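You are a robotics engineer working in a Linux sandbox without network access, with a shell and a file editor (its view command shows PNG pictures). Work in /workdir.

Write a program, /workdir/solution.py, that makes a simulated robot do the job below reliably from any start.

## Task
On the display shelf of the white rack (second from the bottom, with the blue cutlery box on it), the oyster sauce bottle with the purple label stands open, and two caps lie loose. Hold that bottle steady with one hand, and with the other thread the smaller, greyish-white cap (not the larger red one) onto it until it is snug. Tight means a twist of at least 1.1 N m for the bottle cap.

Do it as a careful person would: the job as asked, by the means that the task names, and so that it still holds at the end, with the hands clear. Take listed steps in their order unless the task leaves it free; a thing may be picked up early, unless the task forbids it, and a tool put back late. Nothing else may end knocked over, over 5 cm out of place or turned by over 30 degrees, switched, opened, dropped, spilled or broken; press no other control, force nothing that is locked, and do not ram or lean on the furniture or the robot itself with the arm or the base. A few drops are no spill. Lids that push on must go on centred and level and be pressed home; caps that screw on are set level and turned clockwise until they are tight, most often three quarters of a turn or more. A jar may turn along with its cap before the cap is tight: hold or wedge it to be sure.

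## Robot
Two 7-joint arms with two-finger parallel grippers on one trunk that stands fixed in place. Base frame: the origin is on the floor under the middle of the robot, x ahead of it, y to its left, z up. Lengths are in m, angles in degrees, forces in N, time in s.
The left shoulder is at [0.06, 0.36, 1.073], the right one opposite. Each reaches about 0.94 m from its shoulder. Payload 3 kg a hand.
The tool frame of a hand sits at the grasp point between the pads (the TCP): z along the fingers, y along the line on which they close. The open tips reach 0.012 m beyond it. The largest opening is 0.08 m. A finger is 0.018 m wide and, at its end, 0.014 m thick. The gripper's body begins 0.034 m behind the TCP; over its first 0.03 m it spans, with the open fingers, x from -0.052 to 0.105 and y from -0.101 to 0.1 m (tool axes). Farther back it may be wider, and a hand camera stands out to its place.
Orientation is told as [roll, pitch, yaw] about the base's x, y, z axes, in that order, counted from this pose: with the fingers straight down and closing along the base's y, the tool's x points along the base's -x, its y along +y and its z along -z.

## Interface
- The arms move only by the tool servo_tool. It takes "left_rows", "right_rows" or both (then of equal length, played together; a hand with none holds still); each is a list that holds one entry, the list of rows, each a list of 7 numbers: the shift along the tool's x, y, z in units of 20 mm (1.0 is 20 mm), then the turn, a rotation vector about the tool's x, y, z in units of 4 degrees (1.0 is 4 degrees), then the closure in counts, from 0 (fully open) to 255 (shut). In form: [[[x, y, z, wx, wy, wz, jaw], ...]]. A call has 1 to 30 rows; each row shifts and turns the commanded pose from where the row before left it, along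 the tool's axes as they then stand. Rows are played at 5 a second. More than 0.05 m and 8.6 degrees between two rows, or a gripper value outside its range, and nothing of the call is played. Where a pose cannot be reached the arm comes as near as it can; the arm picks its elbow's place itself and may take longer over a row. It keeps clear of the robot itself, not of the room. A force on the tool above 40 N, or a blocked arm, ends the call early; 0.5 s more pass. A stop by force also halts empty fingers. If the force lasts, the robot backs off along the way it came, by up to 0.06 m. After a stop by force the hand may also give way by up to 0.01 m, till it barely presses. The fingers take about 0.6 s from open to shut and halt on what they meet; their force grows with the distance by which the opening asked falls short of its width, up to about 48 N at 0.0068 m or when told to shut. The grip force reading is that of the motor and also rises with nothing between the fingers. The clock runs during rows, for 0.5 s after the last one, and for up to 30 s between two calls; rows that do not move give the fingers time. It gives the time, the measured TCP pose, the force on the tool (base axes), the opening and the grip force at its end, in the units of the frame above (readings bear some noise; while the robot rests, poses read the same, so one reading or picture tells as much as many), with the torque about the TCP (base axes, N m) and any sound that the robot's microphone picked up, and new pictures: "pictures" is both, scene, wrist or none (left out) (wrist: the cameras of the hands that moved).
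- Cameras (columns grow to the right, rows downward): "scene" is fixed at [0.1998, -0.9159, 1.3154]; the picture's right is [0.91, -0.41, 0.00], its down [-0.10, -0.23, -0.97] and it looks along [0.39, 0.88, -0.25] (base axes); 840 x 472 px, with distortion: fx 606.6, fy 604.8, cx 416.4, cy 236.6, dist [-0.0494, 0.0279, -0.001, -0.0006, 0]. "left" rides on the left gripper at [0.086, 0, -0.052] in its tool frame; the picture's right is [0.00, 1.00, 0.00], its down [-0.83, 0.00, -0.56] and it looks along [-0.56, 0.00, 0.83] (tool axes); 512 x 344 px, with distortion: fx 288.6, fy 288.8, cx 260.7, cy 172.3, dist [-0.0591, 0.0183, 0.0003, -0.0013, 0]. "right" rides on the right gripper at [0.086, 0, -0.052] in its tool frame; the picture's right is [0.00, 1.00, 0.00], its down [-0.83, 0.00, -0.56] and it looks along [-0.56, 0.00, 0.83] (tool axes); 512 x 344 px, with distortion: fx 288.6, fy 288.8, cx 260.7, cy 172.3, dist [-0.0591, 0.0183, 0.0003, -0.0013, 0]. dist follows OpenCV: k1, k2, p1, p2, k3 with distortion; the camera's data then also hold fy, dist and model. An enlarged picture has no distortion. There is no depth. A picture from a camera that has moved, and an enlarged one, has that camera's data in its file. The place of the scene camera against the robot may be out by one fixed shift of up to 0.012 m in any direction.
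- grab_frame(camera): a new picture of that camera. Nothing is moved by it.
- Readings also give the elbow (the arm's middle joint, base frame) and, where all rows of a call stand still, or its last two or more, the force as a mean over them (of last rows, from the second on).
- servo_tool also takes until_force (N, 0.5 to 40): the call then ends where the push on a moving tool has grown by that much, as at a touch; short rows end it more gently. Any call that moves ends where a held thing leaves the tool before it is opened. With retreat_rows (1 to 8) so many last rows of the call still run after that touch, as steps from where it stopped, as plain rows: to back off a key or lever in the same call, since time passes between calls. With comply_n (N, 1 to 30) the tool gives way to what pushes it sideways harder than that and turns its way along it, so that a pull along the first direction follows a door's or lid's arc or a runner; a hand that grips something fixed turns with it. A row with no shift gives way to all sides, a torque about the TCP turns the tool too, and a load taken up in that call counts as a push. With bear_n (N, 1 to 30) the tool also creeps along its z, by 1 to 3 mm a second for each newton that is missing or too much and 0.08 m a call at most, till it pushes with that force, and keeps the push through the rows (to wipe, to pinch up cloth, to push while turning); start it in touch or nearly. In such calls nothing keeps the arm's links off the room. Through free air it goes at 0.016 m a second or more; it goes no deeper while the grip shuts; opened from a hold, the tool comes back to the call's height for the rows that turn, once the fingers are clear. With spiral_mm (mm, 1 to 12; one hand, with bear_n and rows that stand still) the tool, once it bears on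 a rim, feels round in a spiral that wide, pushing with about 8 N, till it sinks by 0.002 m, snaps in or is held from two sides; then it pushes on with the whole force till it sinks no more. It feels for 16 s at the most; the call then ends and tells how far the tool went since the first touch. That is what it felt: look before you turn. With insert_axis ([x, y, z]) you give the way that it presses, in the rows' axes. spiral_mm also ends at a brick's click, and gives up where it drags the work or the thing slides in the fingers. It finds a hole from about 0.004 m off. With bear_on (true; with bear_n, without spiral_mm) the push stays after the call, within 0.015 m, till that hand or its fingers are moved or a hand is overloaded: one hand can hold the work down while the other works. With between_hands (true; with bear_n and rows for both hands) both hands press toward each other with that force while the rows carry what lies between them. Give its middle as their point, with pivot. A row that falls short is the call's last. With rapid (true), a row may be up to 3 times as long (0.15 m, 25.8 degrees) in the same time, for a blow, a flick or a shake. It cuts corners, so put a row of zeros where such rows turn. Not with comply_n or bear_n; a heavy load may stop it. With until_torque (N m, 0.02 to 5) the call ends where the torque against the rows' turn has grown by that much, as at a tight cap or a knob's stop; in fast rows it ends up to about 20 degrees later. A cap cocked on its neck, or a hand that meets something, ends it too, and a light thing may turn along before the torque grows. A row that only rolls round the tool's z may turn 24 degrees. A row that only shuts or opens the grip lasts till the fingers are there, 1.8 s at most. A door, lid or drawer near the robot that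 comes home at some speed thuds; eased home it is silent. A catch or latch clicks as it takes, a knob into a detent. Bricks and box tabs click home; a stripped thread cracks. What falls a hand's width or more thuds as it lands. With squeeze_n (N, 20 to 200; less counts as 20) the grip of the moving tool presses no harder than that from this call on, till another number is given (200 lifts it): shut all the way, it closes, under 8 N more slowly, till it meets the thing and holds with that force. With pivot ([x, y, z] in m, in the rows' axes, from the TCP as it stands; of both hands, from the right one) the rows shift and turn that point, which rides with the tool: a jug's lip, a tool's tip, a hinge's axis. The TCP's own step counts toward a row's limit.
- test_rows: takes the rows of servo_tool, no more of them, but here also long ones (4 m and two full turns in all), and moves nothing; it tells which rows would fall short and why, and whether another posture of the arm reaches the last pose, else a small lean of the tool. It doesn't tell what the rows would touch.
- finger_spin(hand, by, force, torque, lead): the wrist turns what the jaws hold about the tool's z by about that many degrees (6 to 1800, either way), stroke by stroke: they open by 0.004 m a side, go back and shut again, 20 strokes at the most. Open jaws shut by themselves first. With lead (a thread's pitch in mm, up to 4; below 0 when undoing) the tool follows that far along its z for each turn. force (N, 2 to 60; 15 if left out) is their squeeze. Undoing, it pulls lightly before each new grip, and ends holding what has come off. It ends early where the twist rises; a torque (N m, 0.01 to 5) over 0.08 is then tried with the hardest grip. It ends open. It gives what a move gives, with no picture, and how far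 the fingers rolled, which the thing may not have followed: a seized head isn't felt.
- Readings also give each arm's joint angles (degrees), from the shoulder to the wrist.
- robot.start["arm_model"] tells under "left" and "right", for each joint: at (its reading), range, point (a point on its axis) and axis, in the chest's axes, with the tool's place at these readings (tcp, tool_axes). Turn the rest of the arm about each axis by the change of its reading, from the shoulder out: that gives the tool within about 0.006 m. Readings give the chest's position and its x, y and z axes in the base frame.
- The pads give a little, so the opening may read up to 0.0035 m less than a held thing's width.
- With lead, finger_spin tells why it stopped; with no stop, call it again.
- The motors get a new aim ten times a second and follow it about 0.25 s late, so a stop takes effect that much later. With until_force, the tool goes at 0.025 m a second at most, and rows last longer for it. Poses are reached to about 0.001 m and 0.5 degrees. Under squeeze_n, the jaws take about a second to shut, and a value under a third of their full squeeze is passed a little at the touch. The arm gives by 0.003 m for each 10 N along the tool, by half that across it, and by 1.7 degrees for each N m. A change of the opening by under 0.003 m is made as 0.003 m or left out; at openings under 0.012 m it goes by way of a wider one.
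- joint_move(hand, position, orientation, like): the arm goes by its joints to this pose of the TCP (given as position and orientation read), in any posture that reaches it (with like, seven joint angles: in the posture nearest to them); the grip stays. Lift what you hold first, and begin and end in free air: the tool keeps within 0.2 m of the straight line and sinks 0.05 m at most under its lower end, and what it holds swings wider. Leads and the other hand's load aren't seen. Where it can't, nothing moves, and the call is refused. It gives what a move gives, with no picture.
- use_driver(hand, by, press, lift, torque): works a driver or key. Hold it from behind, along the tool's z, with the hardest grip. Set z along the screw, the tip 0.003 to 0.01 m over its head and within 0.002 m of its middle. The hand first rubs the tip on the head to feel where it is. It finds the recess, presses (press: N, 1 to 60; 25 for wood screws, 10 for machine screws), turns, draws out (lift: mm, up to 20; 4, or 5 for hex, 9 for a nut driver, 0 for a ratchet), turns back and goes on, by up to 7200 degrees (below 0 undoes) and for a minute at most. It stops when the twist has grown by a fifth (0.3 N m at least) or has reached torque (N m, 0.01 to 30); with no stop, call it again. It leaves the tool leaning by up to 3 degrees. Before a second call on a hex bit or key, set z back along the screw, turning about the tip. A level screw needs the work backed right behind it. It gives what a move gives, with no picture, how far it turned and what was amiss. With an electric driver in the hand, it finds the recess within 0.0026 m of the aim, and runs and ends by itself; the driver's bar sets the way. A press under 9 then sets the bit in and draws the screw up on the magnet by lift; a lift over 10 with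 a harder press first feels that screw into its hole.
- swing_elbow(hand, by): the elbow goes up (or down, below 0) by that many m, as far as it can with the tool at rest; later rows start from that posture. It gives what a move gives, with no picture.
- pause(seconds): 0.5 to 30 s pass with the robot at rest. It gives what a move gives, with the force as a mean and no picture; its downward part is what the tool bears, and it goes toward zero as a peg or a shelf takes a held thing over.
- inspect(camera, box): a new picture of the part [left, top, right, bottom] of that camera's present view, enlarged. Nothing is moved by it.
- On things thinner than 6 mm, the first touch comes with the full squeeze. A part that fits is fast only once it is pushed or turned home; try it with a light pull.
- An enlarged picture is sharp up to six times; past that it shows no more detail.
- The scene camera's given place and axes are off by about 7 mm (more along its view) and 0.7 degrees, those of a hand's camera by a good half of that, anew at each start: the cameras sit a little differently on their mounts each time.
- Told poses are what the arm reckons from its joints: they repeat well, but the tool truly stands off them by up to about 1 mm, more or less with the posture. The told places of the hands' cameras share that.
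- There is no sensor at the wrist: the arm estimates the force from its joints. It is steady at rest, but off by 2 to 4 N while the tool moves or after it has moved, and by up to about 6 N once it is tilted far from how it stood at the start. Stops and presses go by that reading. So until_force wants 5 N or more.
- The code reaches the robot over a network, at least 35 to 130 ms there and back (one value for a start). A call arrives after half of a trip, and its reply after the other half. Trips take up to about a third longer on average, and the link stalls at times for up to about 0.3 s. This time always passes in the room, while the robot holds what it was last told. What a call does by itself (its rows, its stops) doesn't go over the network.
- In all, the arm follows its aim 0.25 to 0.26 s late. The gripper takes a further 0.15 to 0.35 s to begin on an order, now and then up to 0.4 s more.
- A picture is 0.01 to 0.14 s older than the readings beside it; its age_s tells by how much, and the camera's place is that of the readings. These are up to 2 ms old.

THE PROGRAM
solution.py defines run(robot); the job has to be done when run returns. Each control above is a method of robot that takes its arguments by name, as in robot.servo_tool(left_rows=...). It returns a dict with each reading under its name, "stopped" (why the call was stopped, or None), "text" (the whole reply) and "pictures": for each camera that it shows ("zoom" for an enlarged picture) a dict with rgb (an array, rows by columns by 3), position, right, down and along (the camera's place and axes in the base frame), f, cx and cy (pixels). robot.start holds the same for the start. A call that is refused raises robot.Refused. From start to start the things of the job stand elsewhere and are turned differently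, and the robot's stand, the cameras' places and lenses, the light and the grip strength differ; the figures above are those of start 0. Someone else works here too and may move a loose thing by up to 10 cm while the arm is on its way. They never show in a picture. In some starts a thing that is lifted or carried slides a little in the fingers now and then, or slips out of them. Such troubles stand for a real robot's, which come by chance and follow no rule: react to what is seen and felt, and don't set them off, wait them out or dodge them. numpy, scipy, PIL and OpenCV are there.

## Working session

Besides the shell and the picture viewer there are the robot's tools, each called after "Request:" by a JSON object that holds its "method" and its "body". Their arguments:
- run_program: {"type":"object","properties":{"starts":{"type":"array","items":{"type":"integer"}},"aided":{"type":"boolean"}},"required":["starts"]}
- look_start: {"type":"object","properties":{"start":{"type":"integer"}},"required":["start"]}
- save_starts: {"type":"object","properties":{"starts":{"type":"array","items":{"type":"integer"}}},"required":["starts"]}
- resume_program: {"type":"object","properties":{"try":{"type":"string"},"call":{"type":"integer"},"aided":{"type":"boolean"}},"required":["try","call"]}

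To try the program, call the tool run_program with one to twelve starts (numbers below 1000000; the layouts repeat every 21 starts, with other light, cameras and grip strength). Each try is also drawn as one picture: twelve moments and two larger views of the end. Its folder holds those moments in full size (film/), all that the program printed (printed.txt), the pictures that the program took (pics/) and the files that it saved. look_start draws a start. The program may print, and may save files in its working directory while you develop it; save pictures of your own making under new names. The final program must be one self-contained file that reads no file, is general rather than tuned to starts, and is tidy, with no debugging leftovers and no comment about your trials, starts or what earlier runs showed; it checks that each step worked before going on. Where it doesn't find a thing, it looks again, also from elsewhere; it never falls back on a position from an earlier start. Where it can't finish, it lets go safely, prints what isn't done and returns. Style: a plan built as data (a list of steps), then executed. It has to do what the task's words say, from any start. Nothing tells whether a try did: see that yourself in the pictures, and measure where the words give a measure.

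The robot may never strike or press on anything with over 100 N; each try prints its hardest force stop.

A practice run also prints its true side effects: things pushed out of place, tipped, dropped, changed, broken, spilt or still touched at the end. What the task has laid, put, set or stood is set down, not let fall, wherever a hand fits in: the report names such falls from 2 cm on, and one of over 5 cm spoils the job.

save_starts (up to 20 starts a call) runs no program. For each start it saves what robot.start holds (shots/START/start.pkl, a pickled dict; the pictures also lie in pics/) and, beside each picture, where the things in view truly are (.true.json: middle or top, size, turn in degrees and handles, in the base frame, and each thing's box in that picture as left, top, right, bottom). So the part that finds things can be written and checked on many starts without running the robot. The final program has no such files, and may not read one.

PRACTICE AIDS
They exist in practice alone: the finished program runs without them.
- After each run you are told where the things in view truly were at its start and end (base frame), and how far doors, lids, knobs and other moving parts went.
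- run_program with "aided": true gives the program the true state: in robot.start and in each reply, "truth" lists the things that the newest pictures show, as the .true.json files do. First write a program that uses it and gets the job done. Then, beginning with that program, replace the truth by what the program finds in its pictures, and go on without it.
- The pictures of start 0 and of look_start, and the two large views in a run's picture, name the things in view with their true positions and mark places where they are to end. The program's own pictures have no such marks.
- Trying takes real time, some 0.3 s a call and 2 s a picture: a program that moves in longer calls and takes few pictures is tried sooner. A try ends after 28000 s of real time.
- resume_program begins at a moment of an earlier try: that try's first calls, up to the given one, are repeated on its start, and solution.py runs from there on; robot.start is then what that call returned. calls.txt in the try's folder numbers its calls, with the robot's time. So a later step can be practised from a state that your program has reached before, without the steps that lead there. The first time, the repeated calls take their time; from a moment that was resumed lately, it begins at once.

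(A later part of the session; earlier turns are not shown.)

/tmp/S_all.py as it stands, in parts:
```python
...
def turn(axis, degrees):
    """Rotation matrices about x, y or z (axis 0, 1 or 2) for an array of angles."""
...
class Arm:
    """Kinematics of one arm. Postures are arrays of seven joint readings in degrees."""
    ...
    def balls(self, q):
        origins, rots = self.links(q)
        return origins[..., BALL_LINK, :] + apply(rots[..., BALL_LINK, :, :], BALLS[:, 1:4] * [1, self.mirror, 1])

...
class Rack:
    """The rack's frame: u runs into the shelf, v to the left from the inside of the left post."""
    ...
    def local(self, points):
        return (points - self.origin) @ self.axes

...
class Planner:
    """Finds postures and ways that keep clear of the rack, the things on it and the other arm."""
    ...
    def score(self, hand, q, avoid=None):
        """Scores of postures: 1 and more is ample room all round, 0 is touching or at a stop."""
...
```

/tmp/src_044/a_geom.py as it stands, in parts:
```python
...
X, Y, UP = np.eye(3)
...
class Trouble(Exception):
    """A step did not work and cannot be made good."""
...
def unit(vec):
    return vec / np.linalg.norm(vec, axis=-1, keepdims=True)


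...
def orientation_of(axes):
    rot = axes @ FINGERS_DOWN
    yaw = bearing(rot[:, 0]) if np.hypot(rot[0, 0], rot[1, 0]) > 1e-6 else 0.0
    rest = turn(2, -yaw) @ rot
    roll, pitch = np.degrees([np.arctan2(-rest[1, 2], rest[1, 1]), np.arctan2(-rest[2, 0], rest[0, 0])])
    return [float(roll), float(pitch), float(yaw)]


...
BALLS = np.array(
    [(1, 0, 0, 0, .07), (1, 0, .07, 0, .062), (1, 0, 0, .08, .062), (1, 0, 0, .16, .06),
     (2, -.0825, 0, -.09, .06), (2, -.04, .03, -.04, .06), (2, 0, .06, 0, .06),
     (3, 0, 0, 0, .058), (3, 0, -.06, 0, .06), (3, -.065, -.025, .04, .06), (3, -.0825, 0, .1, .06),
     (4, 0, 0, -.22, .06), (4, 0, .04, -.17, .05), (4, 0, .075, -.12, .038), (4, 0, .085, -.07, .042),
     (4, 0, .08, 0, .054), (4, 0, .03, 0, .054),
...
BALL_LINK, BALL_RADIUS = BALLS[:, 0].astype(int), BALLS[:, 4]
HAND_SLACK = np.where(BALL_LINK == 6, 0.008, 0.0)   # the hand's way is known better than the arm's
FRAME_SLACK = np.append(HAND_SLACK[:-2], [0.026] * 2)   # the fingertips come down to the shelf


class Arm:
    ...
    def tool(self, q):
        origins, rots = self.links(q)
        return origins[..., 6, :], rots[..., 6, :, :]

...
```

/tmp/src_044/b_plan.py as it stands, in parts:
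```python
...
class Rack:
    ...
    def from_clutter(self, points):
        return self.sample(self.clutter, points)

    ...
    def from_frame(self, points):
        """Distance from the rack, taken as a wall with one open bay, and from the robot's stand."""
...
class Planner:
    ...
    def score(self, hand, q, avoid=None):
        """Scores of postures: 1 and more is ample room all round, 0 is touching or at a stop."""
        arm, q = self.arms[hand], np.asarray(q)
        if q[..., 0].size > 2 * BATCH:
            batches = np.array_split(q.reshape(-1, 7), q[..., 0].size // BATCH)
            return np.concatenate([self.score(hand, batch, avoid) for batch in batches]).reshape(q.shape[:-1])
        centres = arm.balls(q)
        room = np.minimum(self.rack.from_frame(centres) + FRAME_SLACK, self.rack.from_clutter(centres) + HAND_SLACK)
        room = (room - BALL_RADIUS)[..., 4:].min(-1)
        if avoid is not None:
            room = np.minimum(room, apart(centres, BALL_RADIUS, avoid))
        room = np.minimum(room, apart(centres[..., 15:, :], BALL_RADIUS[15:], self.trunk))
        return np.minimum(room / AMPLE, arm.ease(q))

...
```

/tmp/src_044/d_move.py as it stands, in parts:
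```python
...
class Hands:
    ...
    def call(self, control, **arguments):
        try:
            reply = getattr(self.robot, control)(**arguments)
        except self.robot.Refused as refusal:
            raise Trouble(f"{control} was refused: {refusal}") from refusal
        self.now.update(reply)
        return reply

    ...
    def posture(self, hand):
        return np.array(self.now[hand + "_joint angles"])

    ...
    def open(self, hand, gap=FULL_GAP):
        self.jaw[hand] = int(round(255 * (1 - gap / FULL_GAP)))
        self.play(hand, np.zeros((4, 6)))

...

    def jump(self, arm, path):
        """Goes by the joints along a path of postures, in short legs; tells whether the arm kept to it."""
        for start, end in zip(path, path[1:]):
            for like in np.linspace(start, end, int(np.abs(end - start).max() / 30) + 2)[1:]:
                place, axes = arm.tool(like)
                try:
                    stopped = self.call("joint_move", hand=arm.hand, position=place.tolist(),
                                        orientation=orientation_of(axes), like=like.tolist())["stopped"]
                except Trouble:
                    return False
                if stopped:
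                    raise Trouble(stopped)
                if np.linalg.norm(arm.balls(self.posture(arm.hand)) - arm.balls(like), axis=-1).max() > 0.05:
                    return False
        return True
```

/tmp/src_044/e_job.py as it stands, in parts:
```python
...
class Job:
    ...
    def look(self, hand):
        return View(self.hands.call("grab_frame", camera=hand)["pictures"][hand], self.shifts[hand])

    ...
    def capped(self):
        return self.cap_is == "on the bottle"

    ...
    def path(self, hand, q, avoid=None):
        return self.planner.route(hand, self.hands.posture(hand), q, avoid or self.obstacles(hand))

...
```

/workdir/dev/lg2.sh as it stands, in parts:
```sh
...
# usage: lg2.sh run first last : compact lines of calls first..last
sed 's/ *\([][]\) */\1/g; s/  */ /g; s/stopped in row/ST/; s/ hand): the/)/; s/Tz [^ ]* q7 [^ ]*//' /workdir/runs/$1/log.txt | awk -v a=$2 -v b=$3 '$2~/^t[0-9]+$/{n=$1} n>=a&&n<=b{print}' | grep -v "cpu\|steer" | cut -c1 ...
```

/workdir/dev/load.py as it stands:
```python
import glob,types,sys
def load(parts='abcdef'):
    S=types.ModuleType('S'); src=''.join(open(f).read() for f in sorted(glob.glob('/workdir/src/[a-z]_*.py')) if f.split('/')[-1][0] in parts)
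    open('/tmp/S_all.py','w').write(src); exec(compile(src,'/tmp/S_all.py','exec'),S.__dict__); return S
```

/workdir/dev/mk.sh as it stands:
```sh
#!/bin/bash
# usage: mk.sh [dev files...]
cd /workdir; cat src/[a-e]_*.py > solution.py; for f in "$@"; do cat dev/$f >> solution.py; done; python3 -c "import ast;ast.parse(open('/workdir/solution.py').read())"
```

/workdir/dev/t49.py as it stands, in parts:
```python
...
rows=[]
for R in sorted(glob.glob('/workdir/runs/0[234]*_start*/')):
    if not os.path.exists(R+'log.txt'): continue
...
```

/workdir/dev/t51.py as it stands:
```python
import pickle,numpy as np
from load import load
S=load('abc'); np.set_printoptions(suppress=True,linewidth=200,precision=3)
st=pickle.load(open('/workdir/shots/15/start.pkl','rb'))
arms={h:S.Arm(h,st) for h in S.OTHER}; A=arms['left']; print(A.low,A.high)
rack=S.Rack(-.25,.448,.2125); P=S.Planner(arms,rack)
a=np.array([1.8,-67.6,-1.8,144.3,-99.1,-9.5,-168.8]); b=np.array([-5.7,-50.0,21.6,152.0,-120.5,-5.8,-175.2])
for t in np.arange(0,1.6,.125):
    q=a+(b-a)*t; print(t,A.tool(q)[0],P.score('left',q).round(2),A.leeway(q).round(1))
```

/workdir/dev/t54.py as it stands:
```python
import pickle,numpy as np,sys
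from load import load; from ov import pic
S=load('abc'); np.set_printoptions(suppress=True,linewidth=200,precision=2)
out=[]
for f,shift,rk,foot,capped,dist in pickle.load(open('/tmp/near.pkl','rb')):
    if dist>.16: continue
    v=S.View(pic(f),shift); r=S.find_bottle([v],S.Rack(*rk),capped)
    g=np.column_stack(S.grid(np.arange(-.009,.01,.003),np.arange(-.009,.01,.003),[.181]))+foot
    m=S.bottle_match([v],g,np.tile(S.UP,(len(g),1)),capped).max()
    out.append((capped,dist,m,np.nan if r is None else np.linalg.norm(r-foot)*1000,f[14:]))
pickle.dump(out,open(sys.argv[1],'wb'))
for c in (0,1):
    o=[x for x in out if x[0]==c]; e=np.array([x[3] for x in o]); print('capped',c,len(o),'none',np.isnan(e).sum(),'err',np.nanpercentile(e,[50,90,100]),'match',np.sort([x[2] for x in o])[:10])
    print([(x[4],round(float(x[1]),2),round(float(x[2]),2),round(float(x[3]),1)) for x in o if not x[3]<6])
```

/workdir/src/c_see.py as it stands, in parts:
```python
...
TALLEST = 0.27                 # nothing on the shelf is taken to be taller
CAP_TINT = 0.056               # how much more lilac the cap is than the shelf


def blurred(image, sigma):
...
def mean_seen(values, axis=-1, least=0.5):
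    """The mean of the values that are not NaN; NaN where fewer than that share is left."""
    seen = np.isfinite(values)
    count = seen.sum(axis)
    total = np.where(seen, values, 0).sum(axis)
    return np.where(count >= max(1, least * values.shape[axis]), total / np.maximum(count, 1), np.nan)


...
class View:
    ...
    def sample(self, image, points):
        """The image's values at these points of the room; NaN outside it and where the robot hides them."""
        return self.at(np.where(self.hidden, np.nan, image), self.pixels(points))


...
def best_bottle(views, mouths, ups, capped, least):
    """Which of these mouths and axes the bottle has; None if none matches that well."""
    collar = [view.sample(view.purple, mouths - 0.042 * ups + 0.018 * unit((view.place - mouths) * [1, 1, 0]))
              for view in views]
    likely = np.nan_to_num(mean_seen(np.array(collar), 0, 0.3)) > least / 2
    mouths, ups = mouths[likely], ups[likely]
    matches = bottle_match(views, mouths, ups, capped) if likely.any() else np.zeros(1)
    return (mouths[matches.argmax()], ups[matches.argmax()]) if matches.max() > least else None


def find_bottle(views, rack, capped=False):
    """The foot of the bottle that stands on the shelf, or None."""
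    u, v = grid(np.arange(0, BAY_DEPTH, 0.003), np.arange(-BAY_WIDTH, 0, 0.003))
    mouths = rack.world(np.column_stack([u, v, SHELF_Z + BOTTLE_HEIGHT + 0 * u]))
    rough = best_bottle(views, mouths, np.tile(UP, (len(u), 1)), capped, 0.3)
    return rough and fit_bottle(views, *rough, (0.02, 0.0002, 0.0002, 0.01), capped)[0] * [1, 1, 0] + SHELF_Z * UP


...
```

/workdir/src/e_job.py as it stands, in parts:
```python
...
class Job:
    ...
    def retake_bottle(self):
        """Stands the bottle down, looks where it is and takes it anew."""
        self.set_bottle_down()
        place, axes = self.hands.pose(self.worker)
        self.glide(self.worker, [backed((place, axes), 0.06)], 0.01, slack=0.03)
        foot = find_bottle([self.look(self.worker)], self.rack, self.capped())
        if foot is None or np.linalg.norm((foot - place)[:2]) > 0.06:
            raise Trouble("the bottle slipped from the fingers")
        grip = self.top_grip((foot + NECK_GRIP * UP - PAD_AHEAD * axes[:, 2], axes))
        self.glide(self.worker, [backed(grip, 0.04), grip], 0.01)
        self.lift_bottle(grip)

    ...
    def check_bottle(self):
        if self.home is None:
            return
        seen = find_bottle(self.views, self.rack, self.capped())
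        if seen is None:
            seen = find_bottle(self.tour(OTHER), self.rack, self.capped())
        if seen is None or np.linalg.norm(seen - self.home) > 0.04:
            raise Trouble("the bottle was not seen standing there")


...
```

```bash
cd /workdir && cp -r src /tmp/src_048 && python3 - <<'E'
def sub(p,*pairs):
    s=open(p).read()
    for a,b in pairs:
        assert s.count(a)==1,(p,a,s.count(a)); s=s.replace(a,b)
    open(p,'w').write(s)
sub('src/a_geom.py',("FRAME_SLACK = np.append(HAND_SLACK[:-2], [0.026] * 2)   # the fingertips come down to the shelf\n",
 "TIP_RISE = np.outer(np.arange(len(BALLS)) >= len(BALLS) - 2, 0.018 * UP)   # the fingertips may come down to the shelf\n"))
sub('src/b_plan.py',("""        room = np.minimum(self.rack.from_frame(centres) + FRAME_SLACK, self.rack.from_clutter(centres) + HAND_SLACK)
        room = (room - BALL_RADIUS)[..., 4:].min(-1)
""","""        room = np.minimum(self.rack.from_frame(centres + TIP_RISE), self.rack.from_clutter(centres))
        room = (room + HAND_SLACK - BALL_RADIUS)[..., 4:].min(-1)
"""))
sub('src/c_see.py',("""    collar = [view.sample(view.purple, mouths - 0.042 * ups + 0.018 * unit((view.place - mouths) * [1, 1, 0]))
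              for view in views]
    likely = np.nan_to_num(mean_seen(np.array(collar), 0, 0.3)) > least / 2
""","""    collar = [[view.sample(view.purple, mouths - below * ups + radius * unit((view.place - mouths) * [1, 1, 0]))
               for below, radius in ((0.042, 0.018), (0.07, 0.023))] for view in views]
    likely = np.nan_to_num(mean_seen(np.array(collar), 0, 0.3)).max(0) > least / 2
"""),
("def find_bottle(views, rack, capped=False):","def find_bottle(views, rack, capped=False, least=0.3):"),
("np.tile(UP, (len(u), 1)), capped, 0.3)","np.tile(UP, (len(u), 1)), capped, least)"),
("CAP_TINT = 0.056               # how much more lilac the cap is than the shelf\n","CAP_TINT = 0.056               # how much more lilac the cap is than the shelf\nFAINT = 0.15                   # the match that will do for a bottle whose place is about known\n"))
sub('src/e_job.py',("find_bottle([self.look(self.worker)], self.rack, self.capped())","find_bottle([self.look(self.worker)], self.rack, self.capped(), FAINT)"),
("find_bottle(self.views, self.rack, self.capped())","find_bottle(self.views, self.rack, self.capped(), FAINT)"))
sub('src/d_move.py',('''    def jump(self, arm, path):''','''    def take_posture(self, arm, like):
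        place, axes = arm.tool(like)
        return self.call("joint_move", hand=arm.hand, position=place.tolist(),
                         orientation=orientation_of(axes), like=like.tolist())["stopped"]

    def jump(self, arm, path):'''),
('''                place, axes = arm.tool(like)
                try:
                    stopped = self.call("joint_move", hand=arm.hand, position=place.tolist(),
                                        orientation=orientation_of(axes), like=like.tolist())["stopped"]
                except Trouble:
                    return False
                if stopped:
                    raise Trouble(stopped)
''','''                before = self.posture(arm.hand)
                try:
                    stopped = self.take_posture(arm, like)
                except Trouble:
                    return False
                if stopped:
                    self.take_posture(arm, before)
                    raise Trouble(stopped)
'''))
E
cd dev; python3 t51.py | sed -n 6,12p; sed -i 's/S.Rack(\*rk),capped)/S.Rack(*rk),capped,*map(float,sys.argv[2:]))/' t54.py; python3 t54.py /tmp/near_b.pkl .15;  python3 t54.py /tmp/near_c.pkl | head -2; cat t37.py pp.sh; ls held*.py; head -20 held4.py
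```

```text
0.5 [0.402 0.192 1.336] 1.06 8.2
0.625 [0.412 0.184 1.302] 0.77 7.7
0.75 [0.419 0.177 1.267] 0.54 6.7
0.875 [0.424 0.172 1.233] 0.38 5.8
1.0 [0.427 0.169 1.199] 0.29 4.8
1.125 [0.427 0.167 1.165] 0.27 3.8
1.25 [0.425 0.166 1.133] 0.35 2.9
capped 0 169 none 0 err [1.85 2.9  5.5 ] match [0.31 0.31 0.31 0.32 0.33 0.34 0.35 0.35 0.36 0.36]
[]
capped 1 49 none 0 err [2.32 5.2  6.48] match [0.2  0.21 0.27 0.28 0.28 0.29 0.31 0.32 0.33 0.35]
[('042_start161/pics/497_right.png', 0.1, 0.28, 6.1), ('044_start155/pics/322_left.png', 0.1, 0.27, 6.5)]
capped 0 169 none 1 err [1.84 2.9  5.5 ] match [0.31 0.31 0.31 0.32 0.33 0.34 0.35 0.35 0.36 0.36]
[('049_start183/pics/093_left.png', 0.05, 0.35, nan)]
import sys,time,pickle,numpy as np
from tclut import *
np.set_printoptions(suppress=True,linewidth=200,precision=2)
lay=int(sys.argv[1])
x=[x for x in D if x['s']%21==lay and x['name'].endswith('.0')][-1]
rack=rack_of(x); foot=x['d']['foot']; cap=x['d']['cap']
rack.fill(S.find_clutter(views_of(x),rack,foot),cap); P=S.Planner(arms,rack)
print(lay,'foot',foot,'cap',cap)
for hand in arms:
    caps=P.any_cap_ways(hand,cap); ex=P.exits(hand,foot) if caps else []
    print(hand,'caps',caps and round(caps[0].score,2),'exits',len(ex),ex and round(max(w.score for w in ex),2))
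    if not ex: continue
    for bench in P.benches(S.OTHER[hand])[:30]:
        ho=P.holds(S.OTHER[hand],bench)
        if not ho: continue
        ca=P.carries(hand,ex,bench)
        if not ca: continue
        holding=P.body(S.OTHER[hand],ho[0].trail[0]); sc=P.screwing(hand,bench,holding); cw=P.any_cap_ways(hand,cap,S.joined(holding,S.bottle_balls(bench)))
        T=P.team_at(hand,ex,cap,bench,.2)
        print('  ',bench,'hold %.2f carry %.2f screw %.2f cap %.2f team %.2f'%(ho[0].score,max(c.score for c in ca),sc[0].score if sc else 0,cw[0].score if cw else 0,T.score if T else 0))
#!/bin/bash
# usage: pp.sh script "args A" "args B"
cd /workdir/dev; OMP_NUM_THREADS=1 python3 $1 $2 > /tmp/p1.txt 2>&1 & OMP_NUM_THREADS=1 python3 $1 $3 > /tmp/p2.txt 2>&1; wait; cat /tmp/p1.txt /tmp/p2.txt
held.py
held2.py
held3.py
held4.py
from held import *
import types
src=''.join(open(f).read() for f in sorted(glob.glob('/workdir/src/[a-c]_*.py')))
def mod(*reps):
    s=src
    for a,b in reps:
        assert a in s,a; s=s.replace(a,b)
    S=types.ModuleType('S'); exec(s,S.__dict__); return S
W="across * trust * weight[:, None]"
C="(0.089, 0.155), (0.026, 0.016)"
V={k:mod((C,k)) for k in ["(0.089, 0.155), (0.0275, 0.016)","(0.089, 0.155), (0.029, 0.016)","(0.086, 0.155), (0.0275, 0.016)","(0.089, 0.155), (0.0275, 0.017)","(0.089, 0.156), (0.0275, 0.0165)"]}
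runs=['027_start50','027_start58','027_start59','027_start60','027_start61','027_start62']
for name,S in V.items():
    E=[]
    for run in runs:
        for s in sets(S,run):
            if s['capped'] or not s['b']: continue
            place,axes=s['hold']; g=place+.003*axes[:,2]
            m,u=S.find_held_bottle(s['views'],g,g+.121*S.UP,False)
            E.append(np.degrees((u-S.unit(m-np.array(s['b'][0])))@np.column_stack([axes[:,2],axes[:,1]])))
```

```bash
cd /workdir/dev && cat t30.py; time ./pp.sh t30.py "0 1 2 3 4 5 6 7 8 9 14" "10 11 12 13 15 16 17 18 19 20" | cut -c1-170
```

```text
import sys,time,pickle,numpy as np
from tclut import *
np.set_printoptions(suppress=True,linewidth=200,precision=2)
want=list(map(int,sys.argv[1:]))
for lay in want:
    X=[x for x in D if x['s']%21==lay and x['name'].endswith('.0')][-1:]
    for x in X:
        rack=rack_of(x); foot=x['d']['foot']; cap=x['d']['cap']
        rack.fill(S.find_clutter(views_of(x),rack,foot),cap); P=S.Planner(arms,rack); out=[]; T=None
        for k in range(4):
            t=time.time(); T=P.teamwork(foot,cap,T); out.append('%s %.0fs'%(T and '%.2f'%T.score,time.time()-t))
            if T and T.score>.55: break
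        print(lay,x['name'],out,T and (T.worker,T.bench,len(T.carry.poses)),flush=True)
0 020_start42.0 ['0.79 2s'] ('left', array([0.55, 0.  , 0.84]), 5)
1 020_start43.0 ['0.67 9s'] ('right', array([0.4 , 0.1 , 0.84]), 7)
2 029_start65.0 ['0.64 11s'] ('right', array([ 0.5 , -0.1 ,  0.84]), 6)
3 020_start45.0 ['0.78 5s'] ('right', array([0.5 , 0.  , 0.84]), 6)
4 020_start46.0 ['0.78 7s'] ('left', array([ 0.45, -0.1 ,  0.84]), 5)
5 020_start47.0 ['0.65 5s'] ('right', array([0.45, 0.1 , 0.84]), 7)
6 025_start48.0 ['0.83 18s'] ('left', array([ 0.3 , -0.2 ,  0.84]), 5)
7 025_start49.0 ['0.78 4s'] ('right', array([0.5 , 0.  , 0.84]), 5)
8 027_start50.0 ['0.63 8s'] ('left', array([0.45, 0.  , 0.84]), 7)
9 029_start51.0 ['0.58 12s'] ('right', array([0.6 , 0.  , 0.92]), 7)
14 029_start56.0 ['None 8s', '0.21 8s', '0.34 8s', '0.34 5s'] ('right', array([0.3 , 0.3 , 0.92]), 10)
10 025_start52.0 ['0.69 15s'] ('right', array([0.35, 0.1 , 0.84]), 7)
11 025_start53.0 ['0.82 3s'] ('right', array([0.5 , 0.  , 0.84]), 6)
12 025_start54.0 ['0.62 25s'] ('right', array([0.35, 0.1 , 0.84]), 7)
13 025_start55.0 ['0.76 4s'] ('right', array([ 0.6 , -0.1 ,  0.84]), 5)
15 029_start57.0 ['0.33 23s', '0.37 21s', '0.37 21s', '0.37 20s'] ('left', array([ 0.3 , -0.3 ,  0.92]), 8)
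16 027_start58.0 ['0.74 6s'] ('right', array([0.4 , 0.1 , 0.84]), 7)
17 029_start59.0 ['0.76 6s'] ('right', array([0.4 , 0.1 , 0.84]), 5)
18 029_start81.0 ['0.41 30s', '0.58 22s'] ('right', array([0.35, 0.3 , 0.84]), 9)
19 027_start61.0 ['0.45 35s', '0.48 12s', '0.48 4s', '0.48 4s'] ('right', array([0.35, 0.  , 0.84]), 8)
20 027_start62.0 ['0.83 3s'] ('right', array([0.5 , 0.  , 0.84]), 5)
real	4m34.292s
user	6m31.722s
sys	0m4.276s
```

```bash
cd /workdir && dev/mk.sh trace.py
```

```text
(no output)
```

Request:
{"method": "run_program", "body": {"starts": [203,204,207,208,224,225], "aided": true}}

```text
start 203: the program ran to its end; ended at 541 s after 349 calls; force stops 0; side effects: none; picture: runs/052_start203/film.png
truly, at the start (base frame, m): oyster sauce bottle middle [0.819, -0.136, 0.89], turned 176.0 degrees; spray bottle box middle [0.55, -0.62, 1.352], turned -87.0 degrees; bamboo salt jar middle [0.533, -0.473, 1.29], turned -77.0 degrees; jar lid middle [0.533, -0.473, 1.336], turned -77.0 degrees; oyster sauce bottle middle [0.533, -0.121, 1.326], turned -89.0 degrees; bamboo salt jar middle [0.644, -0.479, 1.29], turned -83.0 degrees; oyster sauce bottle middle [0.645, -0.004, 1.326], turned -90.0 degrees; rice vinegar bottle middle [0.642, 0.11, 1.357], turned -87.0 degrees; msg seasoning jar middle [0.533, -0.358, 1.307], turned -85.0 degrees; magnetic price tag middle [0.447, 0.152, 0.772], turned -90.0 degrees; display carton flap middle [0.703, -0.565, 1.034], turned to -0.0 degrees (shut 0.0, open 170.0); jar lid middle [0.644, -0.479, 1.336], turned -83.0 degrees; dark soy sauce bottle middle [0.645, 0.229, 1.357], turned -92.0 degrees; bottle cap middle [0.533, -0.121, 1.413], turned -89.0 degrees; bottle cap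 middle [0.57, 0.13, 0.807], turned -90.0 degrees; sugar jar middle [0.538, -0.241, 1.283], turned -88.0 degrees
truly, at the end (base frame, m): oyster sauce bottle middle [0.817, -0.141, 0.89], turned 153.0 degrees; display cutlery box lid middle [0.636, 0.375, 0.868], turned to -0.0 degrees (shut 0.0, open 110.0); magnetic price tag middle [0.447, 0.152, 0.772], turned -90.0 degrees; cutlery box middle [0.636, 0.376, 0.831], turned -86.0 degrees; light soy sauce bottle middle [0.646, 0.353, 1.357], turned -93.0 degrees; dark soy sauce bottle middle [0.645, 0.229, 1.357], turned -92.0 degrees
truly, parts that move: display carton flap turns from 0 (shut) to 170 (open) degrees: -0 at the start, -0 to -0 on the way, -0 at the end; display cutlery box lid turns from 0 (shut) to 110 (open) degrees: -0 at the start, -0 to -0 on the way, -0 at the end
The cap took a twist of 1.34 N m.
The cap is tight and the bottle stands in its place.

start 204: the program ran to its end; ended at 608 s after 408 calls; force stops 0; side effects: none; picture: runs/052_start204/film.png
truly, at the start (base frame, m): oyster sauce bottle middle [0.792, -0.066, 0.89], turned -53.0 degrees; magnetic price tag middle [0.447, -0.254, 1.215], turned -90.0 degrees; magnetic price tag middle [0.447, -0.086, 1.215], turned -90.0 degrees; light soy sauce bottle middle [0.535, 0.146, 1.357], turned -77.0 degrees; oyster sauce bottle middle [0.536, -0.208, 1.326], turned -100.0 degrees; dark soy sauce bottle middle [0.538, 0.034, 1.357], turned -89.0 degrees; oyster sauce bottle middle [0.533, -0.321, 1.326], turned -89.0 degrees; rice vinegar bottle middle [0.534, -0.09, 1.357], turned -77.0 degrees; magnetic price tag middle [0.447, -0.44, 1.215], turned -90.0 degrees; dark soy sauce bottle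 middle [0.645, 0.029, 1.357], turned -92.0 degrees; oyster sauce bottle middle [0.645, -0.204, 1.326], turned -90.0 degrees; sugar jar middle [0.538, -0.441, 1.283], turned -88.0 degrees; rice vinegar bottle middle [0.642, -0.09, 1.357], turned -87.0 degrees; jar lid middle [0.538, -0.441, 1.324], turned -88.0 degrees; display cutlery box lid middle [0.636, 0.175, 0.868], turned to -0.0 degrees (shut 0.0, open 110.0); jar lid middle [0.52, -0.35, 0.81], turned -90.0 degrees
truly, at the end (base frame, m): oyster sauce bottle middle [0.792, -0.068, 0.89], turned -51.0 degrees; magnetic price tag middle [0.447, -0.254, 1.215], turned -90.0 degrees; magnetic price tag middle [0.447, -0.44, 1.215], turned -90.0 degrees; magnetic price tag middle [0.447, -0.332, 0.762], turned -90.0 degrees; magnetic price tag middle [0.447, -0.086, 1.215], turned -90.0 degrees; jar lid middle [0.6, -0.476, 0.888], turned -92.0 degrees; magnetic price tag middle [0.447, -0.558, 1.215], turned -90.0 degrees; oyster sauce bottle middle [0.533, -0.321, 1.326], turned -89.0 degrees; sugar jar middle [0.6, -0.476, 0.847], turned -92.0 degrees; jar lid middle [0.608, -0.549, 0.932], turned -104.0 degrees; oyster sauce bottle middle [0.536, -0.208, 1.326], turned -100.0 degrees; sugar jar middle [0.538, -0.441, 1.283], turned -88.0 degrees; msg seasoning jar middle [0.608, -0.549, 0.871], turned -104.0 degrees; jar lid middle [0.538, -0.441, 1.324], turned -88.0 degrees; magnetic price tag middle [0.447, -0.676, 1.215], turned -90.0 degrees; magnetic price tag middle [0.447, 0.032, 1.215], turned -90.0 degrees
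truly, parts that move: display cutlery box lid turns from 0 (shut) to 110 (open) degrees: -0 at the start, -0 to -0 on the way, -0 at the end; display carton flap turns from 0 (shut) to 170 (open) degrees: -0 at the start, -0 to -0 on the way, -0 at the end
The cap took a twist of 1.19 N m.
The cap is tight and the bottle stands in its place.

start 207: the program ran to its end; ended at 513 s after 341 calls; force stops 0; side effects: none; picture: runs/052_start207/film.png
truly, at the start (base frame, m): oyster sauce bottle middle [0.872, -0.081, 0.89], turned -180.0 degrees; jar lid middle [0.658, -0.299, 0.932], turned -104.0 degrees; jar lid middle [0.65, -0.226, 0.888], turned -92.0 degrees; magnetic price tag middle [0.497, 0.202, 0.772], turned -90.0 degrees; bottle cap middle [0.62, 0.18, 0.807], turned -90.0 degrees; jar lid middle [0.57, -0.1, 0.81], turned -90.0 degrees; msg seasoning jar middle [0.658, -0.299, 0.871], turned -104.0 degrees; sugar jar middle [0.65, -0.226, 0.847], turned -92.0 degrees; display cutlery box lid middle [0.686, 0.426, 0.868], turned to -0.0 degrees (shut 0.0, open 110.0); bamboo salt jar middle [0.661, -0.364, 0.854], turned -104.0 degrees; magnetic price tag middle [0.497, -0.082, 0.762], turned -90.0 degrees
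truly, at the end (base frame, m): oyster sauce bottle middle [0.874, -0.08, 0.89], turned 172.0 degrees; magnetic price tag middle [0.497, 0.202, 0.772], turned -90.0 degrees; display cutlery box lid middle [0.686, 0.426, 0.868], turned to -0.0 degrees (shut 0.0, open 110.0); cutlery box middle [0.686, 0.426, 0.831], turned -85.0 degrees
truly, parts that move: display cutlery box lid turns from 0 (shut) to 110 (open) degrees: -0 at the start, -0 to -0 on the way, -0 at the end; display carton flap turns from 0 (shut) to 170 (open) degrees: -0 at the start, -0 to -0 on the way, -0 at the end
The cap took a twist of 1.32 N m.
The cap is tight and the bottle stands in its place.

start 208: the program ran to its end; ended at 440 s after 292 calls; force stops 0; side effects: none; picture: runs/052_start208/film.png
truly, at the start (base frame, m): oyster sauce bottle middle [0.934, -0.132, 0.89], turned 59.0 degrees; magnetic price tag middle [0.547, 0.15, 1.215], turned -90.0 degrees; magnetic price tag middle [0.547, 0.032, 1.215], turned -90.0 degrees; magnetic price tag middle [0.547, -0.44, 1.215], turned -90.0 degrees; light soy sauce bottle middle [0.635, 0.146, 1.357], turned -77.0 degrees; dark soy sauce bottle middle [0.638, 0.035, 1.357], turned -89.0 degrees; oyster sauce bottle middle [0.633, -0.321, 1.326], turned -89.0 degrees; oyster sauce bottle middle [0.636, -0.208, 1.326], turned -100.0 degrees; sugar jar middle [0.639, -0.441, 1.283], turned -88.0 degrees; magnetic price tag middle [0.547, -0.558, 1.215], turned -90.0 degrees; jar lid middle [0.639, -0.441, 1.324], turned -88.0 degrees; sugar jar middle [0.748, -0.438, 1.283], turned -90.0 degrees; oyster sauce bottle middle [0.745, -0.204, 1.326], turned -90.0 degrees; jar lid middle [0.748,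 -0.438, 1.324], turned -90.0 degrees; jar lid middle [0.62, -0.35, 0.81], turned -90.0 degrees; display cutlery box lid middle [0.736, 0.176, 0.868], turned to -0.0 degrees (shut 0.0, open 110.0)
truly, at the end (base frame, m): oyster sauce bottle middle [0.936, -0.13, 0.89], turned 42.0 degrees; magnetic price tag middle [0.547, -0.048, 0.772], turned -90.0 degrees; display cutlery box lid middle [0.736, 0.176, 0.868], turned to -0.0 degrees (shut 0.0, open 110.0); cutlery box middle [0.736, 0.176, 0.831], turned -85.0 degrees; magnetic price tag middle [0.547, -0.254, 1.215], turned -90.0 degrees; oyster sauce bottle middle [0.636, -0.208, 1.326], turned -100.0 degrees
truly, parts that move: display cutlery box lid turns from 0 (shut) to 110 (open) degrees: -0 at the start, -0 to -0 on the way, -0 at the end; display carton flap turns from 0 (shut) to 170 (open) degrees: -0 at the start, -0 to -0 on the way, -0 at the end
The cap took a twist of 1.28 N m.
The cap is tight and the bottle stands in its place.

start 224: the program ran to its end; ended at 437 s after 286 calls; force stops 0; side effects: none; picture: runs/052_start224/film.png
truly, at the start (base frame, m): oyster sauce bottle middle [0.819, -0.136, 0.89], turned 176.0 degrees; jar lid middle [0.6, -0.276, 0.888], turned -92.0 degrees; jar lid middle [0.608, -0.349, 0.932], turned -104.0 degrees; jar lid middle [0.52, -0.15, 0.81], turned -90.0 degrees; magnetic price tag middle [0.447, -0.132, 0.762], turned -90.0 degrees; sugar jar middle [0.6, -0.276, 0.847], turned -92.0 degrees; msg seasoning jar middle [0.608, -0.349, 0.871], turned -104.0 degrees; light soy sauce bottle middle [0.683, -0.084, 0.831], turned 150.0 degrees; bamboo salt jar middle [0.611, -0.415, 0.854], turned -104.0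 degrees; magnetic price tag middle [0.447, 0.152, 0.772], turned -90.0 degrees; bottle cap middle [0.57, 0.13, 0.807], turned -90.0 degrees
truly, at the end (base frame, m): oyster sauce bottle middle [0.82, -0.139, 0.89], turned 167.0 degrees; display cutlery box lid middle [0.636, 0.375, 0.868], turned to -0.0 degrees (shut 0.0, open 110.0); magnetic price tag middle [0.447, 0.152, 0.772], turned -90.0 degrees; cutlery box middle [0.636, 0.376, 0.831], turned -86.0 degrees
truly, parts that move: display cutlery box lid turns from 0 (shut) to 110 (open) degrees: -0 at the start, -0 to -0 on the way, -0 at the end; display carton flap turns from 0 (shut) to 170 (open) degrees: -0 at the start, -0 to -0 on the way, -0 at the end
The cap took a twist of 1.39 N m.
The cap is tight and the bottle stands in its place.

start 225: the program ran to its end; ended at 390 s after 251 calls; force stops 0; side effects: none; picture: runs/052_start225/film.png
truly, at the start (base frame, m): oyster sauce bottle middle [0.792, -0.066, 0.89], turned -53.0 degrees; magnetic price tag middle [0.447, 0.15, 1.215], turned -90.0 degrees; magnetic price tag middle [0.447, -0.254, 1.215], turned -90.0 degrees; magnetic price tag middle [0.447, 0.032, 1.215], turned -90.0 degrees; light soy sauce bottle middle [0.535, 0.146, 1.357], turned -77.0 degrees; oyster sauce bottle middle [0.536, -0.208, 1.326], turned -100.0 degrees; magnetic price tag middle [0.447, -0.44, 1.215], turned -90.0 degrees; oyster sauce bottle middle [0.533, -0.321, 1.326], turned -89.0 degrees; rice vinegar bottle middle [0.534, -0.09, 1.357], turned -77.0 degrees; sugar jar middle [0.539, -0.441, 1.283], turned -88.0 degrees; oyster sauce bottle middle [0.645, -0.204, 1.326], turned -90.0 degrees; rice vinegar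 bottle middle [0.642, -0.089, 1.357], turned -87.0 degrees; jar lid middle [0.52, -0.35, 0.81], turned -90.0 degrees; magnetic price tag middle [0.447, -0.332, 0.762], turned -90.0 degrees; magnetic price tag middle [0.447, -0.048, 0.772], turned -90.0 degrees; display cutlery box lid middle [0.636, 0.176, 0.868], turned to -0.0 degrees (shut 0.0, open 110.0)
truly, at the end (base frame, m): oyster sauce bottle middle [0.791, -0.075, 0.89], turned -50.0 degrees; magnetic price tag middle [0.447, -0.254, 1.215], turned -90.0 degrees; magnetic price tag middle [0.447, -0.44, 1.215], turned -90.0 degrees; magnetic price tag middle [0.447, -0.086, 1.215], turned -90.0 degrees; oyster sauce bottle middle [0.533, -0.321, 1.326], turned -89.0 degrees; oyster sauce bottle middle [0.536, -0.208, 1.326], turned -100.0 degrees; sugar jar middle [0.539, -0.441, 1.283], turned -88.0 degrees; magnetic price tag middle [0.447, 0.032, 1.215], turned -90.0 degrees; light soy sauce bottle middle [0.683, -0.284, 0.831], turned 150.0 degrees; rice vinegar bottle middle [0.534, -0.09, 1.357], turned -77.0 degrees; oyster sauce bottle middle [0.645, -0.204, 1.326], turned -90.0 degrees; magnetic price tag middle [0.447, -0.048, 0.772], turned -90.0 degrees
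truly, parts that move: display cutlery box lid turns from 0 (shut) to 110 (open) degrees: -0 at the start, -0 to -0 on the way, -0 at the end; display carton flap turns from 0 (shut) to 170 (open) degrees: -0 at the start, -0 to -0 on the way, -0 at the end
The cap took a twist of 1.43 N m.
The cap is tight and the bottle stands in its place.
```

```bash
cd /workdir/dev && sed -i "s#runs/0\[234\]\*_start#runs/'+__import__('sys').argv[1]+'_start#" t49.py && python3 t49.py '05*' | cut -c1-200; awk '/== tighten/{f=1} /== let go/{f=0} f' ../runs/052_start204/log.txt | awk '/twist/{printf "%s ",$2} /squeeze_n/{printf "| "}'; echo; cat > t55.py <<'E'
import pickle,numpy as np,glob,os,sys,re
from load import load
S=load('abc'); np.set_printoptions(suppress=True,linewidth=200,precision=2)
st=pickle.load(open('/workdir/shots/15/start.pkl','rb')); arms={h:S.Arm(h,st) for h in S.OTHER}
for R in sorted(glob.glob('/workdir/runs/'+sys.argv[1]+'_start*/')):
    pk=sorted(glob.glob(R+'survey*.pkl'))
    if not pk or not os.path.exists(R+'calls.pkl'): continue
    d=pickle.load(open(pk[-1],'rb')); o=d['origin']@S.turn(2,d['yaw']); rack=S.Rack(d['yaw'],o[0],o[1])
    f=open(R+'calls.pkl','rb'); worst={}
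    while True:
        try: n,control,a,before,after,stopped=pickle.load(f)
        except EOFError: break
        if n<4: continue
        for h in arms:
            q0,q1=before[h][0],after[h][0]
            if np.abs(q0-q1).max()<1: continue
            q=np.linspace(q0,q1,8) if control=='joint_move' else q1[None]
            c=arms[h].balls(q); room=(rack.from_frame(c+S.TIP_RISE)-S.BALL_RADIUS)[:,4:]
            k=np.unravel_index(room.argmin(),room.shape); w=(round(room[k]*1000),n,h[0],int(k[1])+4,rack.local(c[k[0],k[1]+4]))
            if control not in worst or w[0]<worst[control][0]: worst[control]=w
    print(R[14:-1],*['%s %s'%(k[:5],v) for k,v in worst.items() if k!='swing_elbow'])
E
python3 t55.py '05*' | sed 's/array//g'
```

```text
n 6 slope N m/deg [0.021 0.045 0.046 0.047 0.048]
g40 by angle 1.34 peak 1.40 slope 0.048 n8 052_start224
g42 by angle 1.27 peak 1.27 slope -0.003 n6 052_start208
g45 by angle 1.38 peak 1.32 slope 0.045 n5 052_start207
g46 by angle 1.28 peak 1.19 slope 0.046 n5 052_start204
g46 by angle 1.34 peak 1.34 slope 0.047 n6 052_start203
g48 by angle 1.43 peak 1.42 slope 0.045 n6 052_start225
gain by stroke (deg)
g40 [21, 21]; g42 [15, 16]; g45 [16, 22, 22, 22]; g46 [12, 21, 21, 21, 21]; g46 [14, 17, 17, 17, 17, 17]; g48 [16]; 
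-0.09 | 0.45 0.56 0.67 0.57 0.43 0.42 0.73 0.84 0.98 0.85 0.79 0.51 0.35 -0.26 | 0.61 0.82 0.86 0.71 0.68 0.62 0.52 0.32 0.69 0.85 0.77 0.63 0.45 -0.16 | 0.45 0.69 0.93 0.98 0.85 0.78 0.56 0.69 0.70 0.81 0.97 0.46 0.54 -0.14 | 0.46 0.76 0.90 0.90 0.85 0.68 0.55 0.50 0.79 0.94 0.77 0.67 0.56 -0.16 | 0.45 0.67 0.87 0.80 0.58 0.64 0.61 0.53 0.68 0.90 0.83 0.74 0.52 -0.19 | 0.45 0.57 0.86 1.00 0.76 0.70 0.59 0.52 0.75 0.83 0.76 0.66 0.46 
052_start203 joint (20, 46, 'l', 15, ([-0.07,  0.19,  1.09])) servo (12, 214, 'l', 15, ([-0.07,  0.09,  1.09]))
052_start204 joint (21, 47, 'l', 41, ([-0.03,  0.49,  1.05])) servo (20, 114, 'l', 40, ([ 0.08, -0.3 ,  0.83]))
052_start207 joint (20, 19, 'l', 26, ([-0.04, -0.12,  0.82])) servo (19, 323, 'r', 19, ([ 0.07, -0.33,  1.11]))
052_start208 joint (24, 39, 'r', 41, ([-0.04, -0.77,  1.17])) servo (4, 288, 'r', 11, ([-0.02, -0.63,  1.13]))
052_start224 joint (17, 43, 'l', 15, ([-0.07,  0.19,  1.09])) servo (12, 201, 'l', 15, ([-0.07,  0.09,  1.08]))
052_start225 joint (7, 44, 'l', 41, ([-0.02,  0.4 ,  1.17])) servo (20, 234, 'l', 19, ([ 0.01, -0.27,  1.11]))
```

```bash
cd /workdir && F='s/gap [^ ]* g[0-9]* //; s/Tz [^ ]* //; s/ b (.*//; s/ b None.*//'; awk '/^2[78][0-9] |^29[0-9] |steer|==/' runs/052_start208/log.txt | tail -22 | sed "$F" | cut -c1-130; grep -E "team|steer" runs/052_start208/log.txt | head -8; grep -E "^ 4[1-6] " runs/052_start225/log.txt | sed "$F" | cut -c1-210; cd dev; python3 t55.py '04[24]' | sed 's/array//g' | awk '{print}' | cut -c1-150
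```

```text
272 t405 servo r [ 0.6197 -0.0268  0.9907] F [ 1.  -0.7 -2.8] q7 -136 sc 0.92
273 t406 servo r [0.6453 0.0034 0.9907] F [ 0.3  0.3 -1.8] q7 -136 sc 0.65
274 t407 servo r [0.671  0.0317 0.9901] F [ 1.2 -1.3 -2.4] q7 -134 sc 0.57
275 t409 servo r [0.694  0.0014 0.9905] F [ 1.   0.3 -2.5] q7 -140 sc 0.48
276 t410 servo r [ 0.7156 -0.0289  0.9912] F [ 0.9  0.5 -2.2] q7 -144 sc 0.49
277 t412 servo r [ 0.7399 -0.0606  0.9898] F [ 1.6  0.2 -1.8] q7 -150 sc 0.52
278 t413 servo r [ 0.7624 -0.0894  0.9911] F [-1.1  0.1 -2.7] q7 -158 sc 0.48
279 t415 servo r [ 0.8055 -0.1068  0.99  ] F [-0.9 -0.2 -1.8] q7 -138 sc 0.50
280 t416 servo r [ 0.846  -0.1227  0.9911] F [-0.1  0.  -2.4] q7 -124 sc 0.49
281 t418 servo r [ 0.8895 -0.1392  0.9899] F [ 1.  -0.3 -2.1] q7 -115 sc 0.49
282 t419 servo r [ 0.9333 -0.1326  0.9912] F [-0.5  0.3 -1.3] q7 -125 sc 0.48
283 t422 servo r{'until_force': 8} [ 0.9324 -0.1319  0.9765] F [ 0.9  1.2 -0.6] q7 -122 sc 0.87
284 t424 servo r [ 0.9329 -0.1315  0.9766] F [0.3 0.5 1.8] q7 -123 sc 0.87
285 t426 servo r [ 0.9329 -0.1314  0.9752] F [ 0.4  0.5 -1.8] q7 -122 sc 0.92
286 t428 servo r [ 0.9329 -0.1314  0.9752] F [ 0.5  0.  -1.5] q7 -122 sc 0.92
287 t429 servo r [ 0.9329 -0.1314  0.9752] F [ 0.4  0.  -1.5] q7 -122 sc 0.92
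288 t431 servo r [ 0.8335 -0.1465  0.9754] F [ 0.2 -0.7 -0.7] q7 -100 sc 0.08
289 t431 grab_ r [ 0.8335 -0.1465  0.9754] F [ 0.2 -0.7 -0.7] q7 -100 sc 0.08
290 t432 swing r{'by': -0.014150063603411311} [ 0.834  -0.146   0.9763] F [ 0.1 -0.5 -0.9] q7 -103 sc 0.32
291 t437 servo r [ 0.4461 -0.096   0.9868] F [ 2.6 -0.4 -1.5] q7 -119 sc 1.94
292 t440 servo r [0.3976 0.1002 1.0921] F [ 1.1 -0.6 -0.4] q7 -66 sc 2.16
== make sure that the bottle is in its place
   team right 0.50 [0.4  0.1  0.92] carry 0.50 dip 30 legs 8 entry 0.73 hold 0.85
   steer right 0.44 (20 poses)
   steer right 0.50 (19 poses)
 41 t77 joint r [ 0.2913 -0.4503  0.9025] F [ 1.4  3.  -0.6] q7 -113 sc 1.80 qdev 2
 42 t79 joint r [ 0.3248 -0.3994  0.9805] F [2.6 2.5 0.6] q7 -141 sc 1.43 qdev 1
 43 t81 joint l [0.4096 0.5611 1.0808] F [ 1.7  1.  -0.3] q7 52 sc 0.44 qdev 3
 44 t82 joint l [0.3962 0.6084 1.2919] F [ 2.2  2.  -0.3] q7 36 sc 1.01 qdev 3
 45 t84 joint l [0.3732 0.4072 1.5969] F [ 3.4  3.  -0.6] q7 18 sc 1.32 qdev 9
 46 t85 joint l [0.3793 0.2924 1.6451] F [ 1.   1.9 -0.2] q7 14 sc 1.03 qdev 11 like [  16.  -46.  -12.  106. -124.  -14.    3.] got [  16.  -45.  -11.  103. -135.  -14.   14.]
042_start133 joint (25, 10, 'l', 41, ([-0.04,  0.28,  1.01])) servo (20, 82, 'r', 39, ([ 0.11, -0.33,  0.83]))
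042_start147 joint (26, 131, 'l', 26, ([-0.05, -0.26,  1.18])) servo (20, 188, 'l', 40, ([ 0.05, -0.18,  0.83]))
042_start153 joint (21, 11, 'l', 41, ([-0.03,  0.32,  1.18])) servo (20, 106, 'l', 40, ([ 0.11, -0.23,  0.83]))
042_start161 joint (20, 499, 'l', 15, ([-0.07,  0.19,  1.08])) servo (17, 387, 'l', 15, ([-0.07,  0.09,  1.07]))
042_start162 joint (3, 217, 'l', 42, ([-0.02,  0.37,  1.41])) servo (19, 229, 'l', 9, ([-0.08, -0.05,  1.24]))
042_start165 joint (30, 17, 'r', 26, ([-0.05, -1.08,  1.26])) servo (18, 357, 'r', 19, ([ 0.12, -0.47,  1.12]))
044_start148 joint (13, 13, 'l', 41, ([-0.03,  0.17,  1.15])) servo (20, 114, 'r', 40, ([ 0.16, -0.25,  0.83]))
044_start149 joint (13, 10, 'l', 41, ([-0.03,  0.07,  1.07])) servo (21, 79, 'r', 39, ([ 0.13, -0.23,  0.83]))
044_start150 joint (25, 9, 'l', 41, ([-0.04,  0.28,  1.01])) servo (20, 87, 'r', 39, ([ 0.13, -0.23,  0.83]))
044_start151 joint (27, 12, 'l', 41, ([-0.04,  0.15,  1.01])) servo (19, 91, 'r', 39, ([ 0.1 , -0.33,  0.83]))
044_start152 joint (30, 31, 'r', 27, ([-0.05, -0.68,  1.17])) servo (20, 97, 'r', 40, ([ 0.15, -0.25,  0.83]))
044_start154 joint (27, 9, 'l', 41, ([-0.04,  0.27,  1.01])) servo (19, 87, 'r', 39, ([ 0.17, -0.31,  0.83]))
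044_start155 joint (18, 293, 'l', 41, ([-0.03, -0.32,  1.16])) servo (19, 271, 'l', 19, ([ 0.01, -0.22,  1.11]))
044_start156 joint (23, 82, 'r', 17, ([-0.03, -0.56,  1.11])) servo (20, 138, 'r', 39, ([ 0.15, -0.32,  0.83]))
```

```bash
cd /workdir && F='s/gap [^ ]* g[0-9]* //; s/Tz [^ ]* //; s/ b (.*//; s/ b None.*//'; grep -E "^ [0-4][0-9] t[0-9]* joint l|rack " runs/052_start225/log.txt | sed "$F" | cut -c1-210 | tail -9; cd dev; python3 - <<'E'
import pickle,numpy as np
from load import load
S=load('abc'); np.set_printoptions(suppress=True,linewidth=200,precision=2)
st=pickle.load(open('/workdir/shots/15/start.pkl','rb')); arms={h:S.Arm(h,st) for h in S.OTHER}
R='/workdir/runs/052_start225/'; d=pickle.load(open(R+'survey1.pkl','rb')); o=d['origin']@S.turn(2,d['yaw']); P=S.Planner(arms,S.Rack(d['yaw'],o[0],o[1]))
f=open(R+'calls.pkl','rb')
for _ in range(46):
    n,control,a,before,after,stopped=pickle.load(f)
    if n>=43: print(n,before['left'][0],np.array(a['like']).round(),P.score('left',np.linspace(before['left'][0],after['left'][0],6)),P.score('left',np.array(a['like'])))
E
```

```text
 16 t20 joint l [0.3482 0.4705 0.9299] F [ 2.9  0.6 -0.4] q7 67 sc 0.57 qdev 18 like [  24.  -31.  -77.  162. -151.  -10.   85.] got [  22.  -30.  -80.  164. -137.  -11.   67.]
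   rack 0.25 [0.448  0.2125 0.    ] foot [ 0.7923 -0.07    0.8   ] cap [ 0.5693 -0.074   0.8   ]
 43 t81 joint l [0.4096 0.5611 1.0808] F [ 1.7  1.  -0.3] q7 52 sc 0.44 qdev 3
 44 t82 joint l [0.3962 0.6084 1.2919] F [ 2.2  2.  -0.3] q7 36 sc 1.01 qdev 3
 45 t84 joint l [0.3732 0.4072 1.5969] F [ 3.4  3.  -0.6] q7 18 sc 1.32 qdev 9
 46 t85 joint l [0.3793 0.2924 1.6451] F [ 1.   1.9 -0.2] q7 14 sc 1.03 qdev 11 like [  16.  -46.  -12.  106. -124.  -14.    3.] got [  16.  -45.  -11.  103. -135.  -14.   14.]
 47 t86 joint l [0.3665 0.1163 1.6484] F [ 3.3  2.5 -0.4] q7 -8 sc 1.25 qdev 2
 48 t88 joint l [0.3832 0.0132 1.5813] F [ 2.6  3.3 -0.9] q7 -26 sc 0.81 qdev 1
 49 t89 joint l [ 0.3821 -0.0784  1.5064] F [1.6 1.  1.1] q7 -40 sc 0.83 qdev 3
43 [  22.2  -30.   -80.   164.3 -137.   -10.6   66.7] [  11.  -40.  -61.  151. -139.  -11.   50.] [0.56 0.79 1.02 0.87 0.61 0.44] 0.4580944072912965
44 [  11.3  -40.   -60.9  150.6 -141.4  -11.3   52.1] [   0.  -50.  -43.  138. -141.  -12.   32.] [0.44 0.37 0.39 0.51 0.72 1.01] 1.0087686541684486
45 [   0.   -50.1  -42.4  137.5 -144.2  -11.8   35.9] [   5.  -52.  -16.  114. -132.  -13.    9.] [1.01 0.84 0.75 0.74 0.92 1.32] 1.3280169273304945
46 [   5.4  -51.2  -15.4  111.8 -139.8  -13.5   17.7] [  16.  -46.  -12.  106. -124.  -14.    3.] [1.32 1.2  1.1  1.04 1.02 1.03] 1.0303476739329587
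```

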